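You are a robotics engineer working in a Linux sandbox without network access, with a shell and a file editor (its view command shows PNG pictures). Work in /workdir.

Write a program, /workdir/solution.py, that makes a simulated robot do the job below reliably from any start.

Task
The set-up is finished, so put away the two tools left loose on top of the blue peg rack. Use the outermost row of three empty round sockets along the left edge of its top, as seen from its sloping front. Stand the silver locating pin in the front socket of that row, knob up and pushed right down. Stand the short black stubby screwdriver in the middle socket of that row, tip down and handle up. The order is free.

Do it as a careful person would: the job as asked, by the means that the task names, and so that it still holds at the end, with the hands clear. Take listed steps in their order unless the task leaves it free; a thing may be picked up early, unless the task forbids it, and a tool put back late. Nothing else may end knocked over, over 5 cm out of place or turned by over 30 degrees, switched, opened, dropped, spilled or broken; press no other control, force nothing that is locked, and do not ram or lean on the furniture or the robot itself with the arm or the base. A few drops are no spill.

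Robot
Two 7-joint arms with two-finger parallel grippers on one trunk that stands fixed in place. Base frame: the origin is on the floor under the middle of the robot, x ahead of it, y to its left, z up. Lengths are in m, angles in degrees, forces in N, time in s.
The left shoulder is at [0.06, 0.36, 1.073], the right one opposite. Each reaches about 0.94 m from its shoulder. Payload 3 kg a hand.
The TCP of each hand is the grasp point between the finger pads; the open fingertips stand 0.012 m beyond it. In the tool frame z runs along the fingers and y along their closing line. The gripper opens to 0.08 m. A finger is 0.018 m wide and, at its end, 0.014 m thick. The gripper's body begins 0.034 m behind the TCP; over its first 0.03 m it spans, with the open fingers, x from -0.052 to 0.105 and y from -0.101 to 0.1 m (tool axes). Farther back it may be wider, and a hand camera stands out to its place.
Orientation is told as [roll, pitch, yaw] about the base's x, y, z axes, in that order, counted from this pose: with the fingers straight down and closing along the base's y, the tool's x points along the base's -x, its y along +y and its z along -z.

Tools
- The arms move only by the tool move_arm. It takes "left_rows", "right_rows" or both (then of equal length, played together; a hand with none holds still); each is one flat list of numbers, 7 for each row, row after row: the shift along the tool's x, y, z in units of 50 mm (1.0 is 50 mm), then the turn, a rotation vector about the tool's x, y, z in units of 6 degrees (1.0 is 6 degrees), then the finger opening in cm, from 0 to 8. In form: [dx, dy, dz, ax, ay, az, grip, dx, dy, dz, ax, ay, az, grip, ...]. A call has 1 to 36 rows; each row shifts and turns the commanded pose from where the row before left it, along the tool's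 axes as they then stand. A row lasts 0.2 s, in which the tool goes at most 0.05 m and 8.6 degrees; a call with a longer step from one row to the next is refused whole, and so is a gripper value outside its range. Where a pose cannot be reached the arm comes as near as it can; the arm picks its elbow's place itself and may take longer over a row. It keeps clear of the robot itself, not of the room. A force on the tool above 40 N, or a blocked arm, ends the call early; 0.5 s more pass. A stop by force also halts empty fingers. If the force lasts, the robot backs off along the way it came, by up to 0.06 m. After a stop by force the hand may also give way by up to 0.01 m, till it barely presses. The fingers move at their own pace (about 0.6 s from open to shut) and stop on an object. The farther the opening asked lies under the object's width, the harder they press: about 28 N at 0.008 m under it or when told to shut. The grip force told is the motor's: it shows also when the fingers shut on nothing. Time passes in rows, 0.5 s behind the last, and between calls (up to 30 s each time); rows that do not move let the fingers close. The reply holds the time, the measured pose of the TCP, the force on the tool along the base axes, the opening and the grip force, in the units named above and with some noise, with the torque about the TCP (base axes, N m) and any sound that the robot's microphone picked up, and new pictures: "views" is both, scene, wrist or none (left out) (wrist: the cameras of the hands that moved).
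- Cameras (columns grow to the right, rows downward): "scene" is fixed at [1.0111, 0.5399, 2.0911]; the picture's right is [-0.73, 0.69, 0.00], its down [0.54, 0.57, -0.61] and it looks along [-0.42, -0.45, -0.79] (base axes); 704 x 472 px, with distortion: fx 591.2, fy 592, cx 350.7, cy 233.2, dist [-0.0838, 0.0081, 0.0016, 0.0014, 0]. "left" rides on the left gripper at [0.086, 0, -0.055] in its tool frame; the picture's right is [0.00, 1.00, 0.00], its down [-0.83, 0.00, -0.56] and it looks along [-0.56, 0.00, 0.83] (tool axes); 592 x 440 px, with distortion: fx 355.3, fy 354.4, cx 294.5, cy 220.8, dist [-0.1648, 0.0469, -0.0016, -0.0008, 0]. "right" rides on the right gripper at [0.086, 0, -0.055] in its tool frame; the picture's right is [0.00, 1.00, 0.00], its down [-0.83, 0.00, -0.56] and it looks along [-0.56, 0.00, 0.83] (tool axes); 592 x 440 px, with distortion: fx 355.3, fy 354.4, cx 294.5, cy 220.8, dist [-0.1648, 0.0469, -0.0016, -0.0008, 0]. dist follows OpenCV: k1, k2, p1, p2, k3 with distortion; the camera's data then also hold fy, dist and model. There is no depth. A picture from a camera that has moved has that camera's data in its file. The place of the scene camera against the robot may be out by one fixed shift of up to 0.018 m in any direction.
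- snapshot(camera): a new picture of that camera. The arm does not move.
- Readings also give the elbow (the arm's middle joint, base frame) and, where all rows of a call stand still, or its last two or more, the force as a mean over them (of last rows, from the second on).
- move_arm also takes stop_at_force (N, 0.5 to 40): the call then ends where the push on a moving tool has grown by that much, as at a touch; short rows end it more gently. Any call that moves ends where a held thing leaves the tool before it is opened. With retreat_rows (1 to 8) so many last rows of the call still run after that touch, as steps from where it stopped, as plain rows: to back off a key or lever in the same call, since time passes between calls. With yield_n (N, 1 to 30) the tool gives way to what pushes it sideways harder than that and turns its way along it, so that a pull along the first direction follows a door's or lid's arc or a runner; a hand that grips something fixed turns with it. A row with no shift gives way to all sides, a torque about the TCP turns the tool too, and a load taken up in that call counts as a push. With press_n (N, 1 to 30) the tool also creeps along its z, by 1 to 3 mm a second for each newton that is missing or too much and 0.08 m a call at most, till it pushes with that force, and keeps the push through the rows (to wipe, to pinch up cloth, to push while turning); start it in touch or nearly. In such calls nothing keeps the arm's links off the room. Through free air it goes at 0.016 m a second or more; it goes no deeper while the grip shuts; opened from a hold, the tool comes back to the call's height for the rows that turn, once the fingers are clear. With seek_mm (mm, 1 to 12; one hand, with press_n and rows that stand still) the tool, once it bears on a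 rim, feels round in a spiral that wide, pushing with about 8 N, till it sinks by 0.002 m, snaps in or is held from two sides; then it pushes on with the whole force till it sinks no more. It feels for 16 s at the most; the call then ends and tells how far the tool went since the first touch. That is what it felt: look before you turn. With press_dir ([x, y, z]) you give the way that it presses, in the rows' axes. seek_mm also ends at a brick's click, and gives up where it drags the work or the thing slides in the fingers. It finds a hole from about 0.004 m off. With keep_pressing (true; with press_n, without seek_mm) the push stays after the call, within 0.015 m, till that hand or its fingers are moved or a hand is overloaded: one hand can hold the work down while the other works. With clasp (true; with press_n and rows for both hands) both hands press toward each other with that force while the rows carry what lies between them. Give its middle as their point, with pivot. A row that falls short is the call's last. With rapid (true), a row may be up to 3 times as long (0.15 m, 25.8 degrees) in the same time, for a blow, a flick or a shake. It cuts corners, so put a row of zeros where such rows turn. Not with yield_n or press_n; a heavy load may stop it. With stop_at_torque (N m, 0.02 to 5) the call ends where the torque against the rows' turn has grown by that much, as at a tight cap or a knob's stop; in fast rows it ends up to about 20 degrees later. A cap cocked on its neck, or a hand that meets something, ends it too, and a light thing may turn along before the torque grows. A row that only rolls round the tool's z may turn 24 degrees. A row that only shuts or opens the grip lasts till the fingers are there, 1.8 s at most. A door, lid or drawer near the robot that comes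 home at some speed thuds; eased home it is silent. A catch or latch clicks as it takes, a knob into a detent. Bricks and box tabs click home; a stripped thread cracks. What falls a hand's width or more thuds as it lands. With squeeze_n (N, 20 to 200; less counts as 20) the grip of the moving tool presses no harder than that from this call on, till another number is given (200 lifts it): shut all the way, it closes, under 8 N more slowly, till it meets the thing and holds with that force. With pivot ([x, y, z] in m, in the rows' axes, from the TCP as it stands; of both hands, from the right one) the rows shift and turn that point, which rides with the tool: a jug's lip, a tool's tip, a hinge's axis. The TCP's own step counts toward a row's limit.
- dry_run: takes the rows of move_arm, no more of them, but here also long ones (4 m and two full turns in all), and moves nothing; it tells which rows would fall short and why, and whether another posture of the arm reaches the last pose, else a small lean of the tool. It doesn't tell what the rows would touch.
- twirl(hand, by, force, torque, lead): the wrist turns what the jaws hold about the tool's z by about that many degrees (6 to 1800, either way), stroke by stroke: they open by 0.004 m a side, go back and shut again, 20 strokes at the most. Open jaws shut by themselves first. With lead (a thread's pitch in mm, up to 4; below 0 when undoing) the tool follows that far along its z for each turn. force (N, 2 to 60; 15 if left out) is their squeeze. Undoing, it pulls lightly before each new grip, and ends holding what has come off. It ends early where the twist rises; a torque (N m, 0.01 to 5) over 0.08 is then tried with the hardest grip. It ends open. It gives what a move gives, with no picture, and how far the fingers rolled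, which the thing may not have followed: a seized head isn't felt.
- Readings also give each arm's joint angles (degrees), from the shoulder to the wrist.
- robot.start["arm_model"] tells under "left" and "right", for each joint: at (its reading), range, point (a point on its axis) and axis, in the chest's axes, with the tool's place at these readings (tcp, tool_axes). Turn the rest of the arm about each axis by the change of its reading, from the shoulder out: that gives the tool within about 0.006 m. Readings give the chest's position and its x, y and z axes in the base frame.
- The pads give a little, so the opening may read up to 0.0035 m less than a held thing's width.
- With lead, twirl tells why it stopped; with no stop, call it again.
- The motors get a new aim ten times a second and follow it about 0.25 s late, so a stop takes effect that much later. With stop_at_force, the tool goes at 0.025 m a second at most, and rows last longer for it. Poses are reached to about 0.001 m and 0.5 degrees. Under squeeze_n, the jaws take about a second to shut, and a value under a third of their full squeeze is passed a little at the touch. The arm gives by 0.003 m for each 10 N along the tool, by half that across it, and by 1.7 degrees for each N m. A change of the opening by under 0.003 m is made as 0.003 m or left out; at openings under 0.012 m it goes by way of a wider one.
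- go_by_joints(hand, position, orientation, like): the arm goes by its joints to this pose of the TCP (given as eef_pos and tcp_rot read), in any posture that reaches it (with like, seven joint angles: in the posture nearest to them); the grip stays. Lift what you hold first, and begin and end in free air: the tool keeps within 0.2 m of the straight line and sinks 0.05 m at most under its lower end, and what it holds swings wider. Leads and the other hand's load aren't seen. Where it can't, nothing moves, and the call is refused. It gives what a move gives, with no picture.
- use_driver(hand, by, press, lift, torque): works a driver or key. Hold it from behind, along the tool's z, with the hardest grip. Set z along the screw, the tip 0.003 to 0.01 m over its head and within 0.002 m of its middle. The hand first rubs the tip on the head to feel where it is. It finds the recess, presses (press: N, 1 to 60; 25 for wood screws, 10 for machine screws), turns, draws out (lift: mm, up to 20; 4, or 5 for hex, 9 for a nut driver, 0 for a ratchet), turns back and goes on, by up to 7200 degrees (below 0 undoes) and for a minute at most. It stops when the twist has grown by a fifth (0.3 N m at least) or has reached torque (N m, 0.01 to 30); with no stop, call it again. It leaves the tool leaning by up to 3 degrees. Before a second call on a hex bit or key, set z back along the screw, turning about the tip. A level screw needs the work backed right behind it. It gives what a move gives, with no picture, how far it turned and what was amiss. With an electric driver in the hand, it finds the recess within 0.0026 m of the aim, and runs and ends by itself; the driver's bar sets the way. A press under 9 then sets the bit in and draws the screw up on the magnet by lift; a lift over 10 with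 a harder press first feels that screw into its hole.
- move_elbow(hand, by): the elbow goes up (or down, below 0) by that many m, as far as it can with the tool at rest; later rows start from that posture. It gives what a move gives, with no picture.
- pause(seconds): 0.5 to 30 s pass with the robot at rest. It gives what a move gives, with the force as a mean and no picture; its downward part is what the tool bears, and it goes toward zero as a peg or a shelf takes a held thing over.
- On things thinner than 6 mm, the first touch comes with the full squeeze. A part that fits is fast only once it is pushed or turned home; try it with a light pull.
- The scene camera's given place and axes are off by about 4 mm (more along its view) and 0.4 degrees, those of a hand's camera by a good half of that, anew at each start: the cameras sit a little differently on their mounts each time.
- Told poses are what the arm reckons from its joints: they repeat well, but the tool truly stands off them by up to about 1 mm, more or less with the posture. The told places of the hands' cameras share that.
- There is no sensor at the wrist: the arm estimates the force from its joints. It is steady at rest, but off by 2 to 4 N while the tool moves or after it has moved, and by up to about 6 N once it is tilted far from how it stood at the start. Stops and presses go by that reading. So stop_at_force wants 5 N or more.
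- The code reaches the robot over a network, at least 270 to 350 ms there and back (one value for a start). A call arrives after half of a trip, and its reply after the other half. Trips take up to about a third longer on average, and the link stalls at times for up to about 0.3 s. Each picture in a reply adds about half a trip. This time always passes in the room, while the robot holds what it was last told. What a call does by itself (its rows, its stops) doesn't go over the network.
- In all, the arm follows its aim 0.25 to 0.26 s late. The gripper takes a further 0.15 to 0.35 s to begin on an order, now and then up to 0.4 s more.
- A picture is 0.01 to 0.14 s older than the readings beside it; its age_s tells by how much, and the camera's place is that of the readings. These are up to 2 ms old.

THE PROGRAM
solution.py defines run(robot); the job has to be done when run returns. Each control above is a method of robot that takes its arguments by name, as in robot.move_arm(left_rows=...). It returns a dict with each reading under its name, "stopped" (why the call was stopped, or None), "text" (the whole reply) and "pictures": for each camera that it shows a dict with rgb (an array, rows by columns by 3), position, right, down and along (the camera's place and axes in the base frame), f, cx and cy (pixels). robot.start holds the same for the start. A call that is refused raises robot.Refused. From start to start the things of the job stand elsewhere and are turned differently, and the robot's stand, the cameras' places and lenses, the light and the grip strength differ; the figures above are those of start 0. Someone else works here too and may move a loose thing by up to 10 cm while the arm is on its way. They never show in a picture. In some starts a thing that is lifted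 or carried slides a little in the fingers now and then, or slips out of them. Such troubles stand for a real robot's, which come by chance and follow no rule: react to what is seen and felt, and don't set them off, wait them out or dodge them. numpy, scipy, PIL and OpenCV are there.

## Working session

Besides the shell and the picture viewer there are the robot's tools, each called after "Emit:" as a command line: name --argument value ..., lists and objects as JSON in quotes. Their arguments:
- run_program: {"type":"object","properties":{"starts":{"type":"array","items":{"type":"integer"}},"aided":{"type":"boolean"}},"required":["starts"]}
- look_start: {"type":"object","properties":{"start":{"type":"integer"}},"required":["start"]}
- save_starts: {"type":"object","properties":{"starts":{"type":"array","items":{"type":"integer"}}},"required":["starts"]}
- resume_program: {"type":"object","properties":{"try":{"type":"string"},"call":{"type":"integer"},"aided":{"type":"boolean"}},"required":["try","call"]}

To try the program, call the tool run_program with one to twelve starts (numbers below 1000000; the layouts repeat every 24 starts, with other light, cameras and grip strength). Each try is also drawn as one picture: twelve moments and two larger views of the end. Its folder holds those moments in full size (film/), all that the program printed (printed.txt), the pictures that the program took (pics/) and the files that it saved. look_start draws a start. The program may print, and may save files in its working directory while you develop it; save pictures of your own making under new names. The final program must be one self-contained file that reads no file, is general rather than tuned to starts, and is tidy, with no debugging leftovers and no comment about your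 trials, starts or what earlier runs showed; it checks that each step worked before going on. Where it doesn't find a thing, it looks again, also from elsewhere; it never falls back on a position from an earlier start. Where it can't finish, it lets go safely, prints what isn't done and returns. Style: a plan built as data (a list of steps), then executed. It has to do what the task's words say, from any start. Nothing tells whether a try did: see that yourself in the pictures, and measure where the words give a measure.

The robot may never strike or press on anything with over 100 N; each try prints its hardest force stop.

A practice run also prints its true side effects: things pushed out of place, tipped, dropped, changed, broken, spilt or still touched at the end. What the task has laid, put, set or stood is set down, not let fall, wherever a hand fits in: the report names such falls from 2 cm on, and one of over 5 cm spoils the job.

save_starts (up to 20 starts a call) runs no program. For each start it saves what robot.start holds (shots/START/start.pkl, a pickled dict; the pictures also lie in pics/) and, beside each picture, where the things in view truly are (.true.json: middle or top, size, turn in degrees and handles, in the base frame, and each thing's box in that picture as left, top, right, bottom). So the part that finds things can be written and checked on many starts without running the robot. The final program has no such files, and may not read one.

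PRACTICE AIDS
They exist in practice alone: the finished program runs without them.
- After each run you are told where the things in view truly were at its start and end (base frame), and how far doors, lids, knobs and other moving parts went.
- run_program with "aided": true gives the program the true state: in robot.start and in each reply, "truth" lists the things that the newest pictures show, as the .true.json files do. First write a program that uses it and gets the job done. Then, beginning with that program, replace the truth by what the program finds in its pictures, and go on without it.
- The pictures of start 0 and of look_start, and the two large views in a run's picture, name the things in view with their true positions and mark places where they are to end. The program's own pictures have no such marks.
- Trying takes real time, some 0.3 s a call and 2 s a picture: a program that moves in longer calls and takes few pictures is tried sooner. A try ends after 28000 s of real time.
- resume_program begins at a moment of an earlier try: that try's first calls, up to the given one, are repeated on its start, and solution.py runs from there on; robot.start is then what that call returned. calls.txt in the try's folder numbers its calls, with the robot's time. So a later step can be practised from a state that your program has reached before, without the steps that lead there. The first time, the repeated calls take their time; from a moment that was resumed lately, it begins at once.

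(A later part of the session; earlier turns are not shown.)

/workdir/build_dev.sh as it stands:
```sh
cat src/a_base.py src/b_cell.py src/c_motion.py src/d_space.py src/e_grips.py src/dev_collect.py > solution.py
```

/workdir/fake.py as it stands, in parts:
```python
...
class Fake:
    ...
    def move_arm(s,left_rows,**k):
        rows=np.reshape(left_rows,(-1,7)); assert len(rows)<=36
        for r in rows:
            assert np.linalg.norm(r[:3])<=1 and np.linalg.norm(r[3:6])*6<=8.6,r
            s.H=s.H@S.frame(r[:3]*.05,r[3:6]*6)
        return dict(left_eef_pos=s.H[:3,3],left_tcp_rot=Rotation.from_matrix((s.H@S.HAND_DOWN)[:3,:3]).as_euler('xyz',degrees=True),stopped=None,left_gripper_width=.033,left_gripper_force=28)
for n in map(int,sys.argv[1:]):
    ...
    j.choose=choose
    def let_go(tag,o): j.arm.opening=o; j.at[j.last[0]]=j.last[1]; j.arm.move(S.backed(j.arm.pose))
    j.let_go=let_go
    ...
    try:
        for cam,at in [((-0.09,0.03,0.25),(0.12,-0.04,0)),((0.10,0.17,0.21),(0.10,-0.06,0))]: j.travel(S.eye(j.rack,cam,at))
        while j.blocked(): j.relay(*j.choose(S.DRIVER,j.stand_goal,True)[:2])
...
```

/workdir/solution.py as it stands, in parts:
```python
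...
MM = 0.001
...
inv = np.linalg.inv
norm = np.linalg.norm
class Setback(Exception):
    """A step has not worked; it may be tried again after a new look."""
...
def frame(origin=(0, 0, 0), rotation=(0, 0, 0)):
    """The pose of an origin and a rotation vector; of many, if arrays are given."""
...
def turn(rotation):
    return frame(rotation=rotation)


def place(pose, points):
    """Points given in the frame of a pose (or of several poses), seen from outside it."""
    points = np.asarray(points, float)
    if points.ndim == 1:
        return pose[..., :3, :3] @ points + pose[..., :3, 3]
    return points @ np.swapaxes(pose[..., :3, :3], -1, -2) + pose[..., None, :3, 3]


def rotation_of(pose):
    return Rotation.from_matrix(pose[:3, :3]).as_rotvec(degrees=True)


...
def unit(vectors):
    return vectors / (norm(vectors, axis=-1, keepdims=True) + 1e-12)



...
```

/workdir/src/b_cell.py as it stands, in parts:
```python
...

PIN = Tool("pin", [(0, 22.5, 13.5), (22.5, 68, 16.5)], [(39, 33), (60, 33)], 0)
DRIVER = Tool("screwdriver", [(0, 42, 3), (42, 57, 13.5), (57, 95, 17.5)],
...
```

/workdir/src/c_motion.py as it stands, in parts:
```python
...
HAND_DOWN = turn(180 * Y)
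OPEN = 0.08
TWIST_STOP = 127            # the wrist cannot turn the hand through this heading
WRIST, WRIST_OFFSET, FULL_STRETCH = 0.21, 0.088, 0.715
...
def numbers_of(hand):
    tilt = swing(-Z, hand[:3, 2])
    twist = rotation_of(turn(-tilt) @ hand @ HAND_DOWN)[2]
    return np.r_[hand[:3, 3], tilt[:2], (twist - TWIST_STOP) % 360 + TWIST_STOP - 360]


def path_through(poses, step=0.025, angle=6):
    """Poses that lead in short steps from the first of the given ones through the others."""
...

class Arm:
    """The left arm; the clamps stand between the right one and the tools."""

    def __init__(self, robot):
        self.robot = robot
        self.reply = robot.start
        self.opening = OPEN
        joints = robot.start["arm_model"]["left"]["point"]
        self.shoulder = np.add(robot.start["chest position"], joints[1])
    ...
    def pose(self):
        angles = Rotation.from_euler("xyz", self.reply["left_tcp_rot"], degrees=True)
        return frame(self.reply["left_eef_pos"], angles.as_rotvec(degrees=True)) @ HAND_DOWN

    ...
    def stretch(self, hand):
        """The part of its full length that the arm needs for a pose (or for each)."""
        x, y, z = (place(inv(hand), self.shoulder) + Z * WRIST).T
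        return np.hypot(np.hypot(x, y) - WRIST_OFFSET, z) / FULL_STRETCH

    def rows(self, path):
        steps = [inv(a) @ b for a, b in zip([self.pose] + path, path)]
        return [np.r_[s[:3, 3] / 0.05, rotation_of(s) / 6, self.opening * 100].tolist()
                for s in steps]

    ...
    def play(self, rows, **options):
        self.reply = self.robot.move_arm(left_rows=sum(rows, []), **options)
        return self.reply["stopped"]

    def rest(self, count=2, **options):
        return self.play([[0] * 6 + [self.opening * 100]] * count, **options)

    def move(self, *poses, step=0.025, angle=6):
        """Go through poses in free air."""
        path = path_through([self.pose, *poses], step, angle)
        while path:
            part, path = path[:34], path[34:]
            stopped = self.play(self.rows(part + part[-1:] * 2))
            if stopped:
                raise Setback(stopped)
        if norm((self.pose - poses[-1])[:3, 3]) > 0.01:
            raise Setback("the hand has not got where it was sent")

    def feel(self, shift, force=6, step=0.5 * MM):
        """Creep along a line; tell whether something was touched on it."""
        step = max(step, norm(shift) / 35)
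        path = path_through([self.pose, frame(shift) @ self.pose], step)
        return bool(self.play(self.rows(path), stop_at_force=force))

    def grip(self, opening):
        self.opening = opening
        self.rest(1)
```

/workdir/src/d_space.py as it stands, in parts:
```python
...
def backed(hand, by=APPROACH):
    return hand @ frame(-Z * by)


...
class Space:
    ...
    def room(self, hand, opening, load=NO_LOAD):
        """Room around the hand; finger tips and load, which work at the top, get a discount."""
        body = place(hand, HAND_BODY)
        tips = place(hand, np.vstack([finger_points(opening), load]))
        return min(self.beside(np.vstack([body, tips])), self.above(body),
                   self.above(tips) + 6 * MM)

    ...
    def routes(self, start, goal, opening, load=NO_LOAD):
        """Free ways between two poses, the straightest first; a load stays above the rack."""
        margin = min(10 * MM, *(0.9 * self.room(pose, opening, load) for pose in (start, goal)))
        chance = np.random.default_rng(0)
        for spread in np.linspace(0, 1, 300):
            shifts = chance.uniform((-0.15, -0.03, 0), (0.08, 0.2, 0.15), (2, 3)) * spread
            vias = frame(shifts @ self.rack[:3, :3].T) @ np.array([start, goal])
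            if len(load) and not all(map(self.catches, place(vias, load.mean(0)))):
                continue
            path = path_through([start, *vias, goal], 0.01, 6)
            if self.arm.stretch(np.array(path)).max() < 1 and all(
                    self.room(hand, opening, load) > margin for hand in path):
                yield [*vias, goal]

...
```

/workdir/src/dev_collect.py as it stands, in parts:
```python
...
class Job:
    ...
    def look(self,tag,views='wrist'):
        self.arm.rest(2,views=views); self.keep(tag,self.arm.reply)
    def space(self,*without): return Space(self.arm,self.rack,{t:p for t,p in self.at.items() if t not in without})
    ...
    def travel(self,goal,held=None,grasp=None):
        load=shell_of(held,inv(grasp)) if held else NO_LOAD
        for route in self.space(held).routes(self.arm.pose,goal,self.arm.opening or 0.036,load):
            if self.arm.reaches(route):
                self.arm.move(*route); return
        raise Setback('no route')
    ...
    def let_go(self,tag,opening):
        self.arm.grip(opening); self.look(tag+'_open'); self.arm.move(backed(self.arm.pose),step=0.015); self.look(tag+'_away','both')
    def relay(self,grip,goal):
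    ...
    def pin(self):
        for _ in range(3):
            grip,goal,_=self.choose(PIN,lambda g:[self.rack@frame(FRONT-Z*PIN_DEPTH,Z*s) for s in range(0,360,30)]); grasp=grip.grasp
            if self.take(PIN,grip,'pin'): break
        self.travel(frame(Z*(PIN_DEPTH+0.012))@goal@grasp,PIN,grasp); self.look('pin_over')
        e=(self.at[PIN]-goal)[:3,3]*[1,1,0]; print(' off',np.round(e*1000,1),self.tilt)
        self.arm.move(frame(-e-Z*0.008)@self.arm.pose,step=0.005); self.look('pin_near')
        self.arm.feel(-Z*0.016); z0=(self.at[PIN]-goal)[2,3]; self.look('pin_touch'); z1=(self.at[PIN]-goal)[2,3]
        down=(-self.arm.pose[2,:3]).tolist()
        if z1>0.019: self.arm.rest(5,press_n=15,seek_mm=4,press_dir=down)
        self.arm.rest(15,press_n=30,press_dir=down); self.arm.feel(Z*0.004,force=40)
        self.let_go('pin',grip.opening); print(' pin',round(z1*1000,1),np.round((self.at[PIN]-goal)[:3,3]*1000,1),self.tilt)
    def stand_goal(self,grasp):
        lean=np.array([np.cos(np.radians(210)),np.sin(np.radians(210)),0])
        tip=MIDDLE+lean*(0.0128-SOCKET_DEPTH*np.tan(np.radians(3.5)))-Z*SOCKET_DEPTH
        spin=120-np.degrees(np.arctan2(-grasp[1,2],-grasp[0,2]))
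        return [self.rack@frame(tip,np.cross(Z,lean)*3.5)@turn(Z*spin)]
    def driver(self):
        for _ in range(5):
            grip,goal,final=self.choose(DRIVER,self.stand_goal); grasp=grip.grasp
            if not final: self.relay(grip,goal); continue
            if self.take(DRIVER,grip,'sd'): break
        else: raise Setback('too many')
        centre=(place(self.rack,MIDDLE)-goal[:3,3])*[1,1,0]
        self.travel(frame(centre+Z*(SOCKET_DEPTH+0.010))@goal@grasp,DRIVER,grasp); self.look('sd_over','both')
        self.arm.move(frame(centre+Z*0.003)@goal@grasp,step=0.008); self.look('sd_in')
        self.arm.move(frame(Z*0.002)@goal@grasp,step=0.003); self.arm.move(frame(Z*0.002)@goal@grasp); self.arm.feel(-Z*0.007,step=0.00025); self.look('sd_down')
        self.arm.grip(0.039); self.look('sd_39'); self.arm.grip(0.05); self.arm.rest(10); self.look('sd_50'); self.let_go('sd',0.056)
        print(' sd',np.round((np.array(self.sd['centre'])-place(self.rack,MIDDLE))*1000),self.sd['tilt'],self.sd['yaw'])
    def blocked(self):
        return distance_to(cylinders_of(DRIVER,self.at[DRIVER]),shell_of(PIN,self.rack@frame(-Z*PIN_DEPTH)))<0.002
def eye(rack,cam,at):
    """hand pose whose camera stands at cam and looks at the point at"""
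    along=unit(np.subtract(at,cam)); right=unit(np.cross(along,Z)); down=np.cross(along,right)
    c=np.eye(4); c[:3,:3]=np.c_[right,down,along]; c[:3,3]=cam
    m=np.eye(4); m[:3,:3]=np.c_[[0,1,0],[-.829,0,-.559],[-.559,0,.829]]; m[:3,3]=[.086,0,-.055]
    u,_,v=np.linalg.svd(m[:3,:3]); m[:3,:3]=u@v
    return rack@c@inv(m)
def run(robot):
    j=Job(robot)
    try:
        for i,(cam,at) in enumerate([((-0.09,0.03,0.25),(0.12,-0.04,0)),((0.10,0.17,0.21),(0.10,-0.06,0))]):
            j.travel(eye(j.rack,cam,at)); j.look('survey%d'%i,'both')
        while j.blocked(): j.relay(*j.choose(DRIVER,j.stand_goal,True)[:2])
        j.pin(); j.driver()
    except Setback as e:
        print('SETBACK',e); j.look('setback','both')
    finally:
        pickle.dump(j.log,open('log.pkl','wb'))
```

Emit:
resume_program --try "024_start14" --call 25

```text
start 14: the program ran to its end; ended at 79 s after 10 calls; force stops 0; side effects: none; picture: runs/025_start14/film.png
truly, at the start (base frame, m): aluminium locating pin middle [0.704, 0.181, 1.084], turned -168.0 degrees; front end socket top [0.601, 0.15, 1.024], turned -90.0 degrees; stubby screwdriver middle [0.761, 0.069, 1.066], turned 87.0 degrees; centre end socket top [0.701, 0.15, 1.024], turned -90.0 degrees; black tube clamp screw middle [0.459, -0.066, 1.33], turned to 0.0 degrees (shut -540.0, open 4680.0); black tube clamp screw middle [0.474, -0.145, 1.334], turned to 0.0 degrees (shut -360.0, open 4860.0); black tube clamp head middle [0.467, -0.073, 1.194], turned to -0.0 degrees (shut -166.0, open 174.0); black tube clamp head middle [0.478, -0.148, 1.197], turned to -0.0 degrees (shut -169.0, open 171.0); black tube clamp pad middle [0.47, -0.075, 1.154], slid to 0.0 (shut -0.007, open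 0.053); black tube clamp pad middle [0.48, -0.149, 1.158], slid to 0.0 (shut -0.005, open 0.054); black tube clamp screw middle [0.467, -0.255, 1.331], turned to 0.0 degrees (shut -630.0, open 4590.0); black tube clamp head middle [0.472, -0.254, 1.196], turned to 0.0 degrees (shut -170.0, open 170.0); black tube clamp pad middle [0.474, -0.254, 1.155], slid to 0.0 (shut -0.008, open 0.052); black tube clamp arm middle [0.594, -0.051, 1.201], slid to 0.0 (shut -0.083, open 0.087); black tube clamp screw middle [0.468, -0.341, 1.329], turned to 0.0 degrees (shut -810.0, open 4410.0); black tube clamp arm middle [0.607, -0.15, 1.201], slid to 0.0 (shut -0.073, open 0.097)
truly, at the end (base frame, m): aluminium locating pin middle [0.601, 0.15, 1.06], turned -171.0 degrees; front end socket top [0.601, 0.15, 1.024], turned -90.0 degrees; stubby screwdriver middle [0.761, 0.069, 1.066], turned 87.0 degrees; centre end socket top [0.701, 0.15, 1.024], turned -90.0 degrees; locking bolt head middle [0.601, 0.05, 1.097], turned to -0.0 degrees (shut 0.0, open 360.0); locking bolt middle [0.601, 0.05, 1.051], turned -60.0 degrees; black tube clamp screw middle [0.459, -0.066, 1.33], turned to 0.0 degrees (shut -540.0, open 4680.0); locking bolt head middle [0.701, 0.05, 1.097], turned to -0.0 degrees (shut 0.0, open 360.0); locking bolt middle [0.701, 0.05, 1.051], turned -60.0 degrees; black tube clamp screw middle [0.474, -0.145, 1.334], turned to 0.0 degrees (shut -360.0, open 4860.0); black tube clamp head middle [0.467, -0.073, 1.194], turned to -0.0 degrees (shut -166.0, open 174.0); slotted bar stop middle [0.496, 0.15, 0.932], turned -179.0 degrees; slotted bar stop middle [0.473, 0.15, 0.94], turned -180.0 degrees; black tube clamp middle [0.596, -0.051, 1.124],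 turned -80.0 degrees; black tube clamp head middle [0.478, -0.148, 1.197], turned to -0.0 degrees (shut -169.0, open 171.0); slotted bar stop middle [0.496, 0.05, 0.932], turned -179.0 degrees
truly, parts that move: black tube clamp screw turns from -540 (shut) to 4680 (open) degrees: 0 at the start, 0 to 0 on the way, 0 at the end; black tube clamp screw turns from -360 (shut) to 4860 (open) degrees: 0 at the start, 0 to 0 on the way, 0 at the end; black tube clamp head turns from -166 (shut) to 174 (open) degrees: -0 at the start, -0 to -0 on the way, -0 at the end; black tube clamp head turns from -169 (shut) to 171 (open) degrees: -0 at the start, -0 to -0 on the way, -0 at the end; black tube clamp pad slides from -7 (shut) to 53 (open) mm: 0 at the start, 0 to 0 on the way, 0 at the end; black tube clamp pad slides from -5 (shut) to 54 (open) mm: 0 at the start, 0 to 0 on the way, 0 at the end; black tube clamp screw turns from -630 (shut) to 4590 (open) degrees: 0 at the start, 0 to 0 on the way, 0 at the end; black tube clamp head turns from -170 (shut) to 170 (open) degrees: 0 at the start, 0 to 0 on the way, 0 at the end
s 1.0854 0.7 []
press 1.0633 25.9 []
rest 1.0633 26.1 []
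+2 1.0633 19.7 []
+2 1.0633 15.3 []
+2 1.0633 10.5 []
+2 1.0633 5.8 []
open 1.0633 1.5 []
+10 1.0707 -0.7 []
+10 1.0808 -0.8 []
+10 1.091 -0.7 []
```

```bash
cd /workdir
python3 - <<'E'
s=open('/workdir/src/b_cell.py').read()
s=s.replace("[(39, 33), (60, 33)]","[(42, 33), (60, 33)]")
open('/workdir/src/b_cell.py','w').write(s)
s=open('/workdir/src/c_motion.py').read()
a=s.index("    def move(self"); b=s.index("    def feel(")
s=s[:a]+'''    def move(self, *poses, step=0.025, angle=6):
        """Go through poses in free air."""
        path = path_through([self.pose, *poses], step, angle)
        while path:
            part, path = path[:34], path[34:]
            stopped = self.play(self.rows(part + part[-1:] * 2))
            miss = inv(self.pose) @ part[-1]
            if stopped or norm(miss[:3, 3]) > 0.008 or norm(rotation_of(miss)) > 2.5:
                raise Setback(stopped or "the hand has not got where it was sent")

'''+s[b:]
s=s.replace('''class Arm:''','''def hands_for_view(eye, target):
    """Poses of the hand that put its camera at a point and aim it at another."""
    along = unit(target - eye)
    right = unit(np.cross(Z, along))
    camera = frame(eye)
    camera[:3, :3] = np.c_[right, np.cross(along, right), along]
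    return [camera @ turn(Z * roll) @ inv(CAMERA) for roll in (0, 20, -20, 40, -40, 60, -60)]


class Arm:''').replace("OPEN = 0.08\n","CAMERA = frame((0.086, 0, -0.055), -34 * Y) @ turn(90 * Z)     # in the hand's frame\nOPEN = 0.08\n")
open('/workdir/src/c_motion.py','w').write(s)
s=open('/workdir/src/d_space.py').read()
s=s.replace('''        margin = min(10 * MM, *(0.9 * self.room(pose, opening, load) for pose in (start, goal)))
''','''        ends = min(self.room(pose, opening, load) for pose in (start, goal))
        margin = np.clip(0.9 * ends, 2 * MM, 10 * MM)
''')
open('/workdir/src/d_space.py','w').write(s)
s=open('/workdir/src/dev_collect.py').read()
a=s.index("        self.arm.feel(-Z*0.016); z0="); b=s.index("    def stand_goal")
s=s[:a]+'''        self.arm.feel(-Z*0.016,force=8); self.look('pin_touch'); z1=(self.at[PIN]-goal)[2,3]
        down=(-self.arm.pose[2,:3]).tolist()
        if z1>0.019: self.arm.rest(5,press_n=12,seek_mm=4,press_dir=down); self.arm.feel(Z*0.004,force=40)
        t=self.arm.feel(-Z*0.032,force=26); f=self.arm.reply['left_ft_force']
        self.let_go('pin',grip.opening); print(' pin',round(z1*1000,1),t,f,np.round((self.at[PIN]-goal)[:3,3]*1000,1),self.tilt)
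'''+s[b:]
s=s.replace("self.arm.move(backed(self.arm.pose),step=0.015)","self.arm.move(backed(self.arm.pose,0.055),step=0.015)")
a=s.index("def eye(rack"); b=s.index("def run(robot)")
s=s[:a]+'''    def survey(self):
        for i,(cam,at) in enumerate([((-0.08,0.0,0.24),(0.07,-0.03,0)),((0.04,0.14,0.21),(0.10,-0.01,0))]):
            sp=self.space()
            hand=min(hands_for_view(place(self.rack,cam),place(self.rack,at)),key=lambda h:max(0.93,self.arm.stretch(h))+(sp.room(h,OPEN)<0.02))
            self.travel(hand); self.look('survey%d'%i,'both')
'''+s[b:]
a=s.index("        for i,(cam,at) in enumerate([((-0.09"); b=s.index("        while j.blocked()")
s=s[:a]+"        j.survey()\n"+s[b:]
s=s.replace("self.look('sd_over','both')","self.look('sd_over','both')\n        over=self.arm.pose; self.arm.move(frame(Z*0.025)@over); self.look('sd_high'); self.arm.move(over)")
open('/workdir/src/dev_collect.py','w').write(s)
s=open('/workdir/fake.py').read()
a=s.index("        for cam,at in"); b=s.index("        while j.blocked")
s=s[:a]+"        j.survey(); print('   survey',np.round(S.numbers_of(j.arm.pose),2),j.arm.stretch(j.arm.pose))\n"+s[b:]
s=s.replace("S.backed(j.arm.pose))","S.backed(j.arm.pose,0.055))")
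open('/workdir/fake.py','w').write(s)
E
sh build_dev.sh; python3 -c "
import solution as S; print(S.CAMERA.round(3))"; export OMP_NUM_THREADS=1; (timeout 560 python3 fake.py 2 3 21 9 > f1.txt 2>&1 &  timeout 560 python3 fake.py 0 5 10 > f2.txt 2>&1; wait); cat f1.txt f2.txt | grep -v 'driver cost' | uniq -c | cut -c5- | sed 's/screwdriver/sd/; s/\. / /g; s/  */ /g'
```

```text
[[ 0.    -0.829 -0.559  0.086]
 [ 1.     0.     0.     0.   ]
 [ 0.    -0.559  0.829 -0.055]
 [ 0.     0.     0.     1.   ]]
 1 == 2
 1 [0.701 0.2 ] [0.024 0.028] [0.177 0.003] 22
 1 survey [ 0.76 0.25 1.21 -0.67 -12.16 -84.49] 0.926551841497716
 1 pin cost 0.0 pick [ -0 0 -120.] 0.885 put [ -0 0 -120.] 0.852 along 42 jaws 54 at [0 0.] 0
 1 Traceback (most recent call last):
 1 File "/workdir/fake.py", line 34, in <module>
 1 j.pin(); j.driver()
 1 ~~~~~^^
 1 File "/workdir/solution.py", line 492, in pin
 1 t=self.arm.feel(-Z*0.032,force=26); f=self.arm.reply['left_ft_force']
 1 ~~~~~~~~~~~~~~^^^^^^^^^^^^^^^^^
 1 KeyError: 'left_ft_force'
 1 == 0
 1 [0.601 0.15 ] [ 0.163 -0.104] [ 0.113 -0.045] -180
 1 survey [ 0.67 0.21 1.21 -3.32 -1.33 -68.2 ] 0.892077579385819
 1 pin cost 1.96 pick [-19 -15 -52.] 0.903 put [-19 -15 -52.] 0.645 along 60 jaws 54 at [0 0.] 0
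 1 Traceback (most recent call last):
 1 File "/workdir/fake.py", line 34, in <module>
 1 j.pin(); j.driver()
 1 ~~~~~^^
 1 File "/workdir/solution.py", line 492, in pin
 1 t=self.arm.feel(-Z*0.032,force=26); f=self.arm.reply['left_ft_force']
 1 ~~~~~~~~~~~~~~^^^^^^^^^^^^^^^^^
 1 KeyError: 'left_ft_force'
```

```bash
cd /workdir && sed -i 's/stopped=None,left_gripper_width/stopped=None,left_ft_force=0,left_gripper_width/' fake.py; export OMP_NUM_THREADS=1; (timeout 560 python3 fake.py 2 3 21 9 > f1.txt 2>&1 &  timeout 560 python3 fake.py 0 5 10 19 > f2.txt 2>&1; wait); cat f1.txt f2.txt | grep -v 'driver cost' | uniq -c | cut -c5- | sed 's/screwdriver/sd/; s/\. / /g; s/  */ /g'
```

```text
 1 == 2
 1 [0.701 0.2 ] [0.024 0.028] [0.177 0.003] 22
 1 survey [ 0.76 0.25 1.21 -0.67 -12.16 -84.49] 0.926551841497716
 1 pin cost 0.0 pick [ -0 0 -120.] 0.885 put [ -0 0 -120.] 0.852 along 42 jaws 54 at [0 0.] 0
 1 t 1.9
 1 == 3
 1 [0.701 0.15 ] [0.152 0.032] [0.06 0.041] 103
 1 survey [ 0.75 0.2 1.2 -1.21 -23.29 -101.11] 0.8593329287221172
 1 pin cost 1.25 pick [ -6 -23 -15.] 0.937 put [ 17 -17 45.] 0.812 along 42 jaws 54 at [0 0.] 0
 1 t 0.8
 1 == 21
 1 [0.651 0.05 ] [ 0.075 -0.045] [ 0.181 -0.01 ] -60
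 1 survey [ 0.71 0.1 1.21 -0.67 -12.16 -84.49] 0.9178694088688929
 1 pin cost 0.5 pick [ -6 -10 -30.] 0.92 put [ -6 -10 -30.] 0.794 along 42 jaws 54 at [0 0.] 0
 2 no go
 1 t 16.1
 1 == 9
 1 [0.651 0.15 ] [ 0.16 -0.099] [0.141 0.03 ] 143
 1 survey [ 0.71 0.2 1.21 -0.67 -12.16 -84.49] 0.8793145354989236
 1 pin cost 2.44 pick [-22 -29 -38.] 0.896 put [-22 -29 -38.] 0.641 along 60 jaws 54 at [0 0.] 0
 1 t 1.0
 1 == 0
 1 [0.601 0.15 ] [ 0.163 -0.104] [ 0.113 -0.045] -180
 1 survey [ 0.67 0.21 1.21 -3.32 -1.33 -68.2 ] 0.892077579385819
 1 pin cost 1.96 pick [-19 -15 -52.] 0.903 put [-19 -15 -52.] 0.645 along 60 jaws 54 at [0 0.] 0
 1 t 5.5
 1 == 5
 1 [0.701 0.1 ] [ 0.07 -0.002] [ 0.155 -0.017] -77
 1 survey [ 0.75 0.15 1.2 -1.21 -23.29 -101.11] 0.8768596750350642
 1 pin cost 0.66 pick [ -5 -11 -22.] 0.924 put [ 7 -10 38.] 0.859 along 42 jaws 54 at [0 0.] 0
 1 t 10.6
 1 == 10
 1 [0.651 0.15 ] [0.161 0.027] [0.042 0.029] 85
 1 survey [ 0.71 0.2 1.21 -0.67 -12.16 -84.49] 0.8794431688982837
 1 pin cost 1.71 pick [-15 -19 -38.] 0.896 put [ -9 22 -158.] 0.904 along 42 jaws 54 at [0 0.] 0
 1 t 5.2
 1 == 19
 1 [0.651 0.1 ] [0.035 0.028] [ 0.029 -0.035] 172
 1 survey [ 0.71 0.15 1.21 -0.67 -12.16 -84.49] 0.8963926969862891
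 1 pin cost 0.0 pick [ -0 0 -120.] 0.872 put [ -0 -0 -60.] 0.832 along 42 jaws 54 at [0 0.] 0
 1 t 3.5
```

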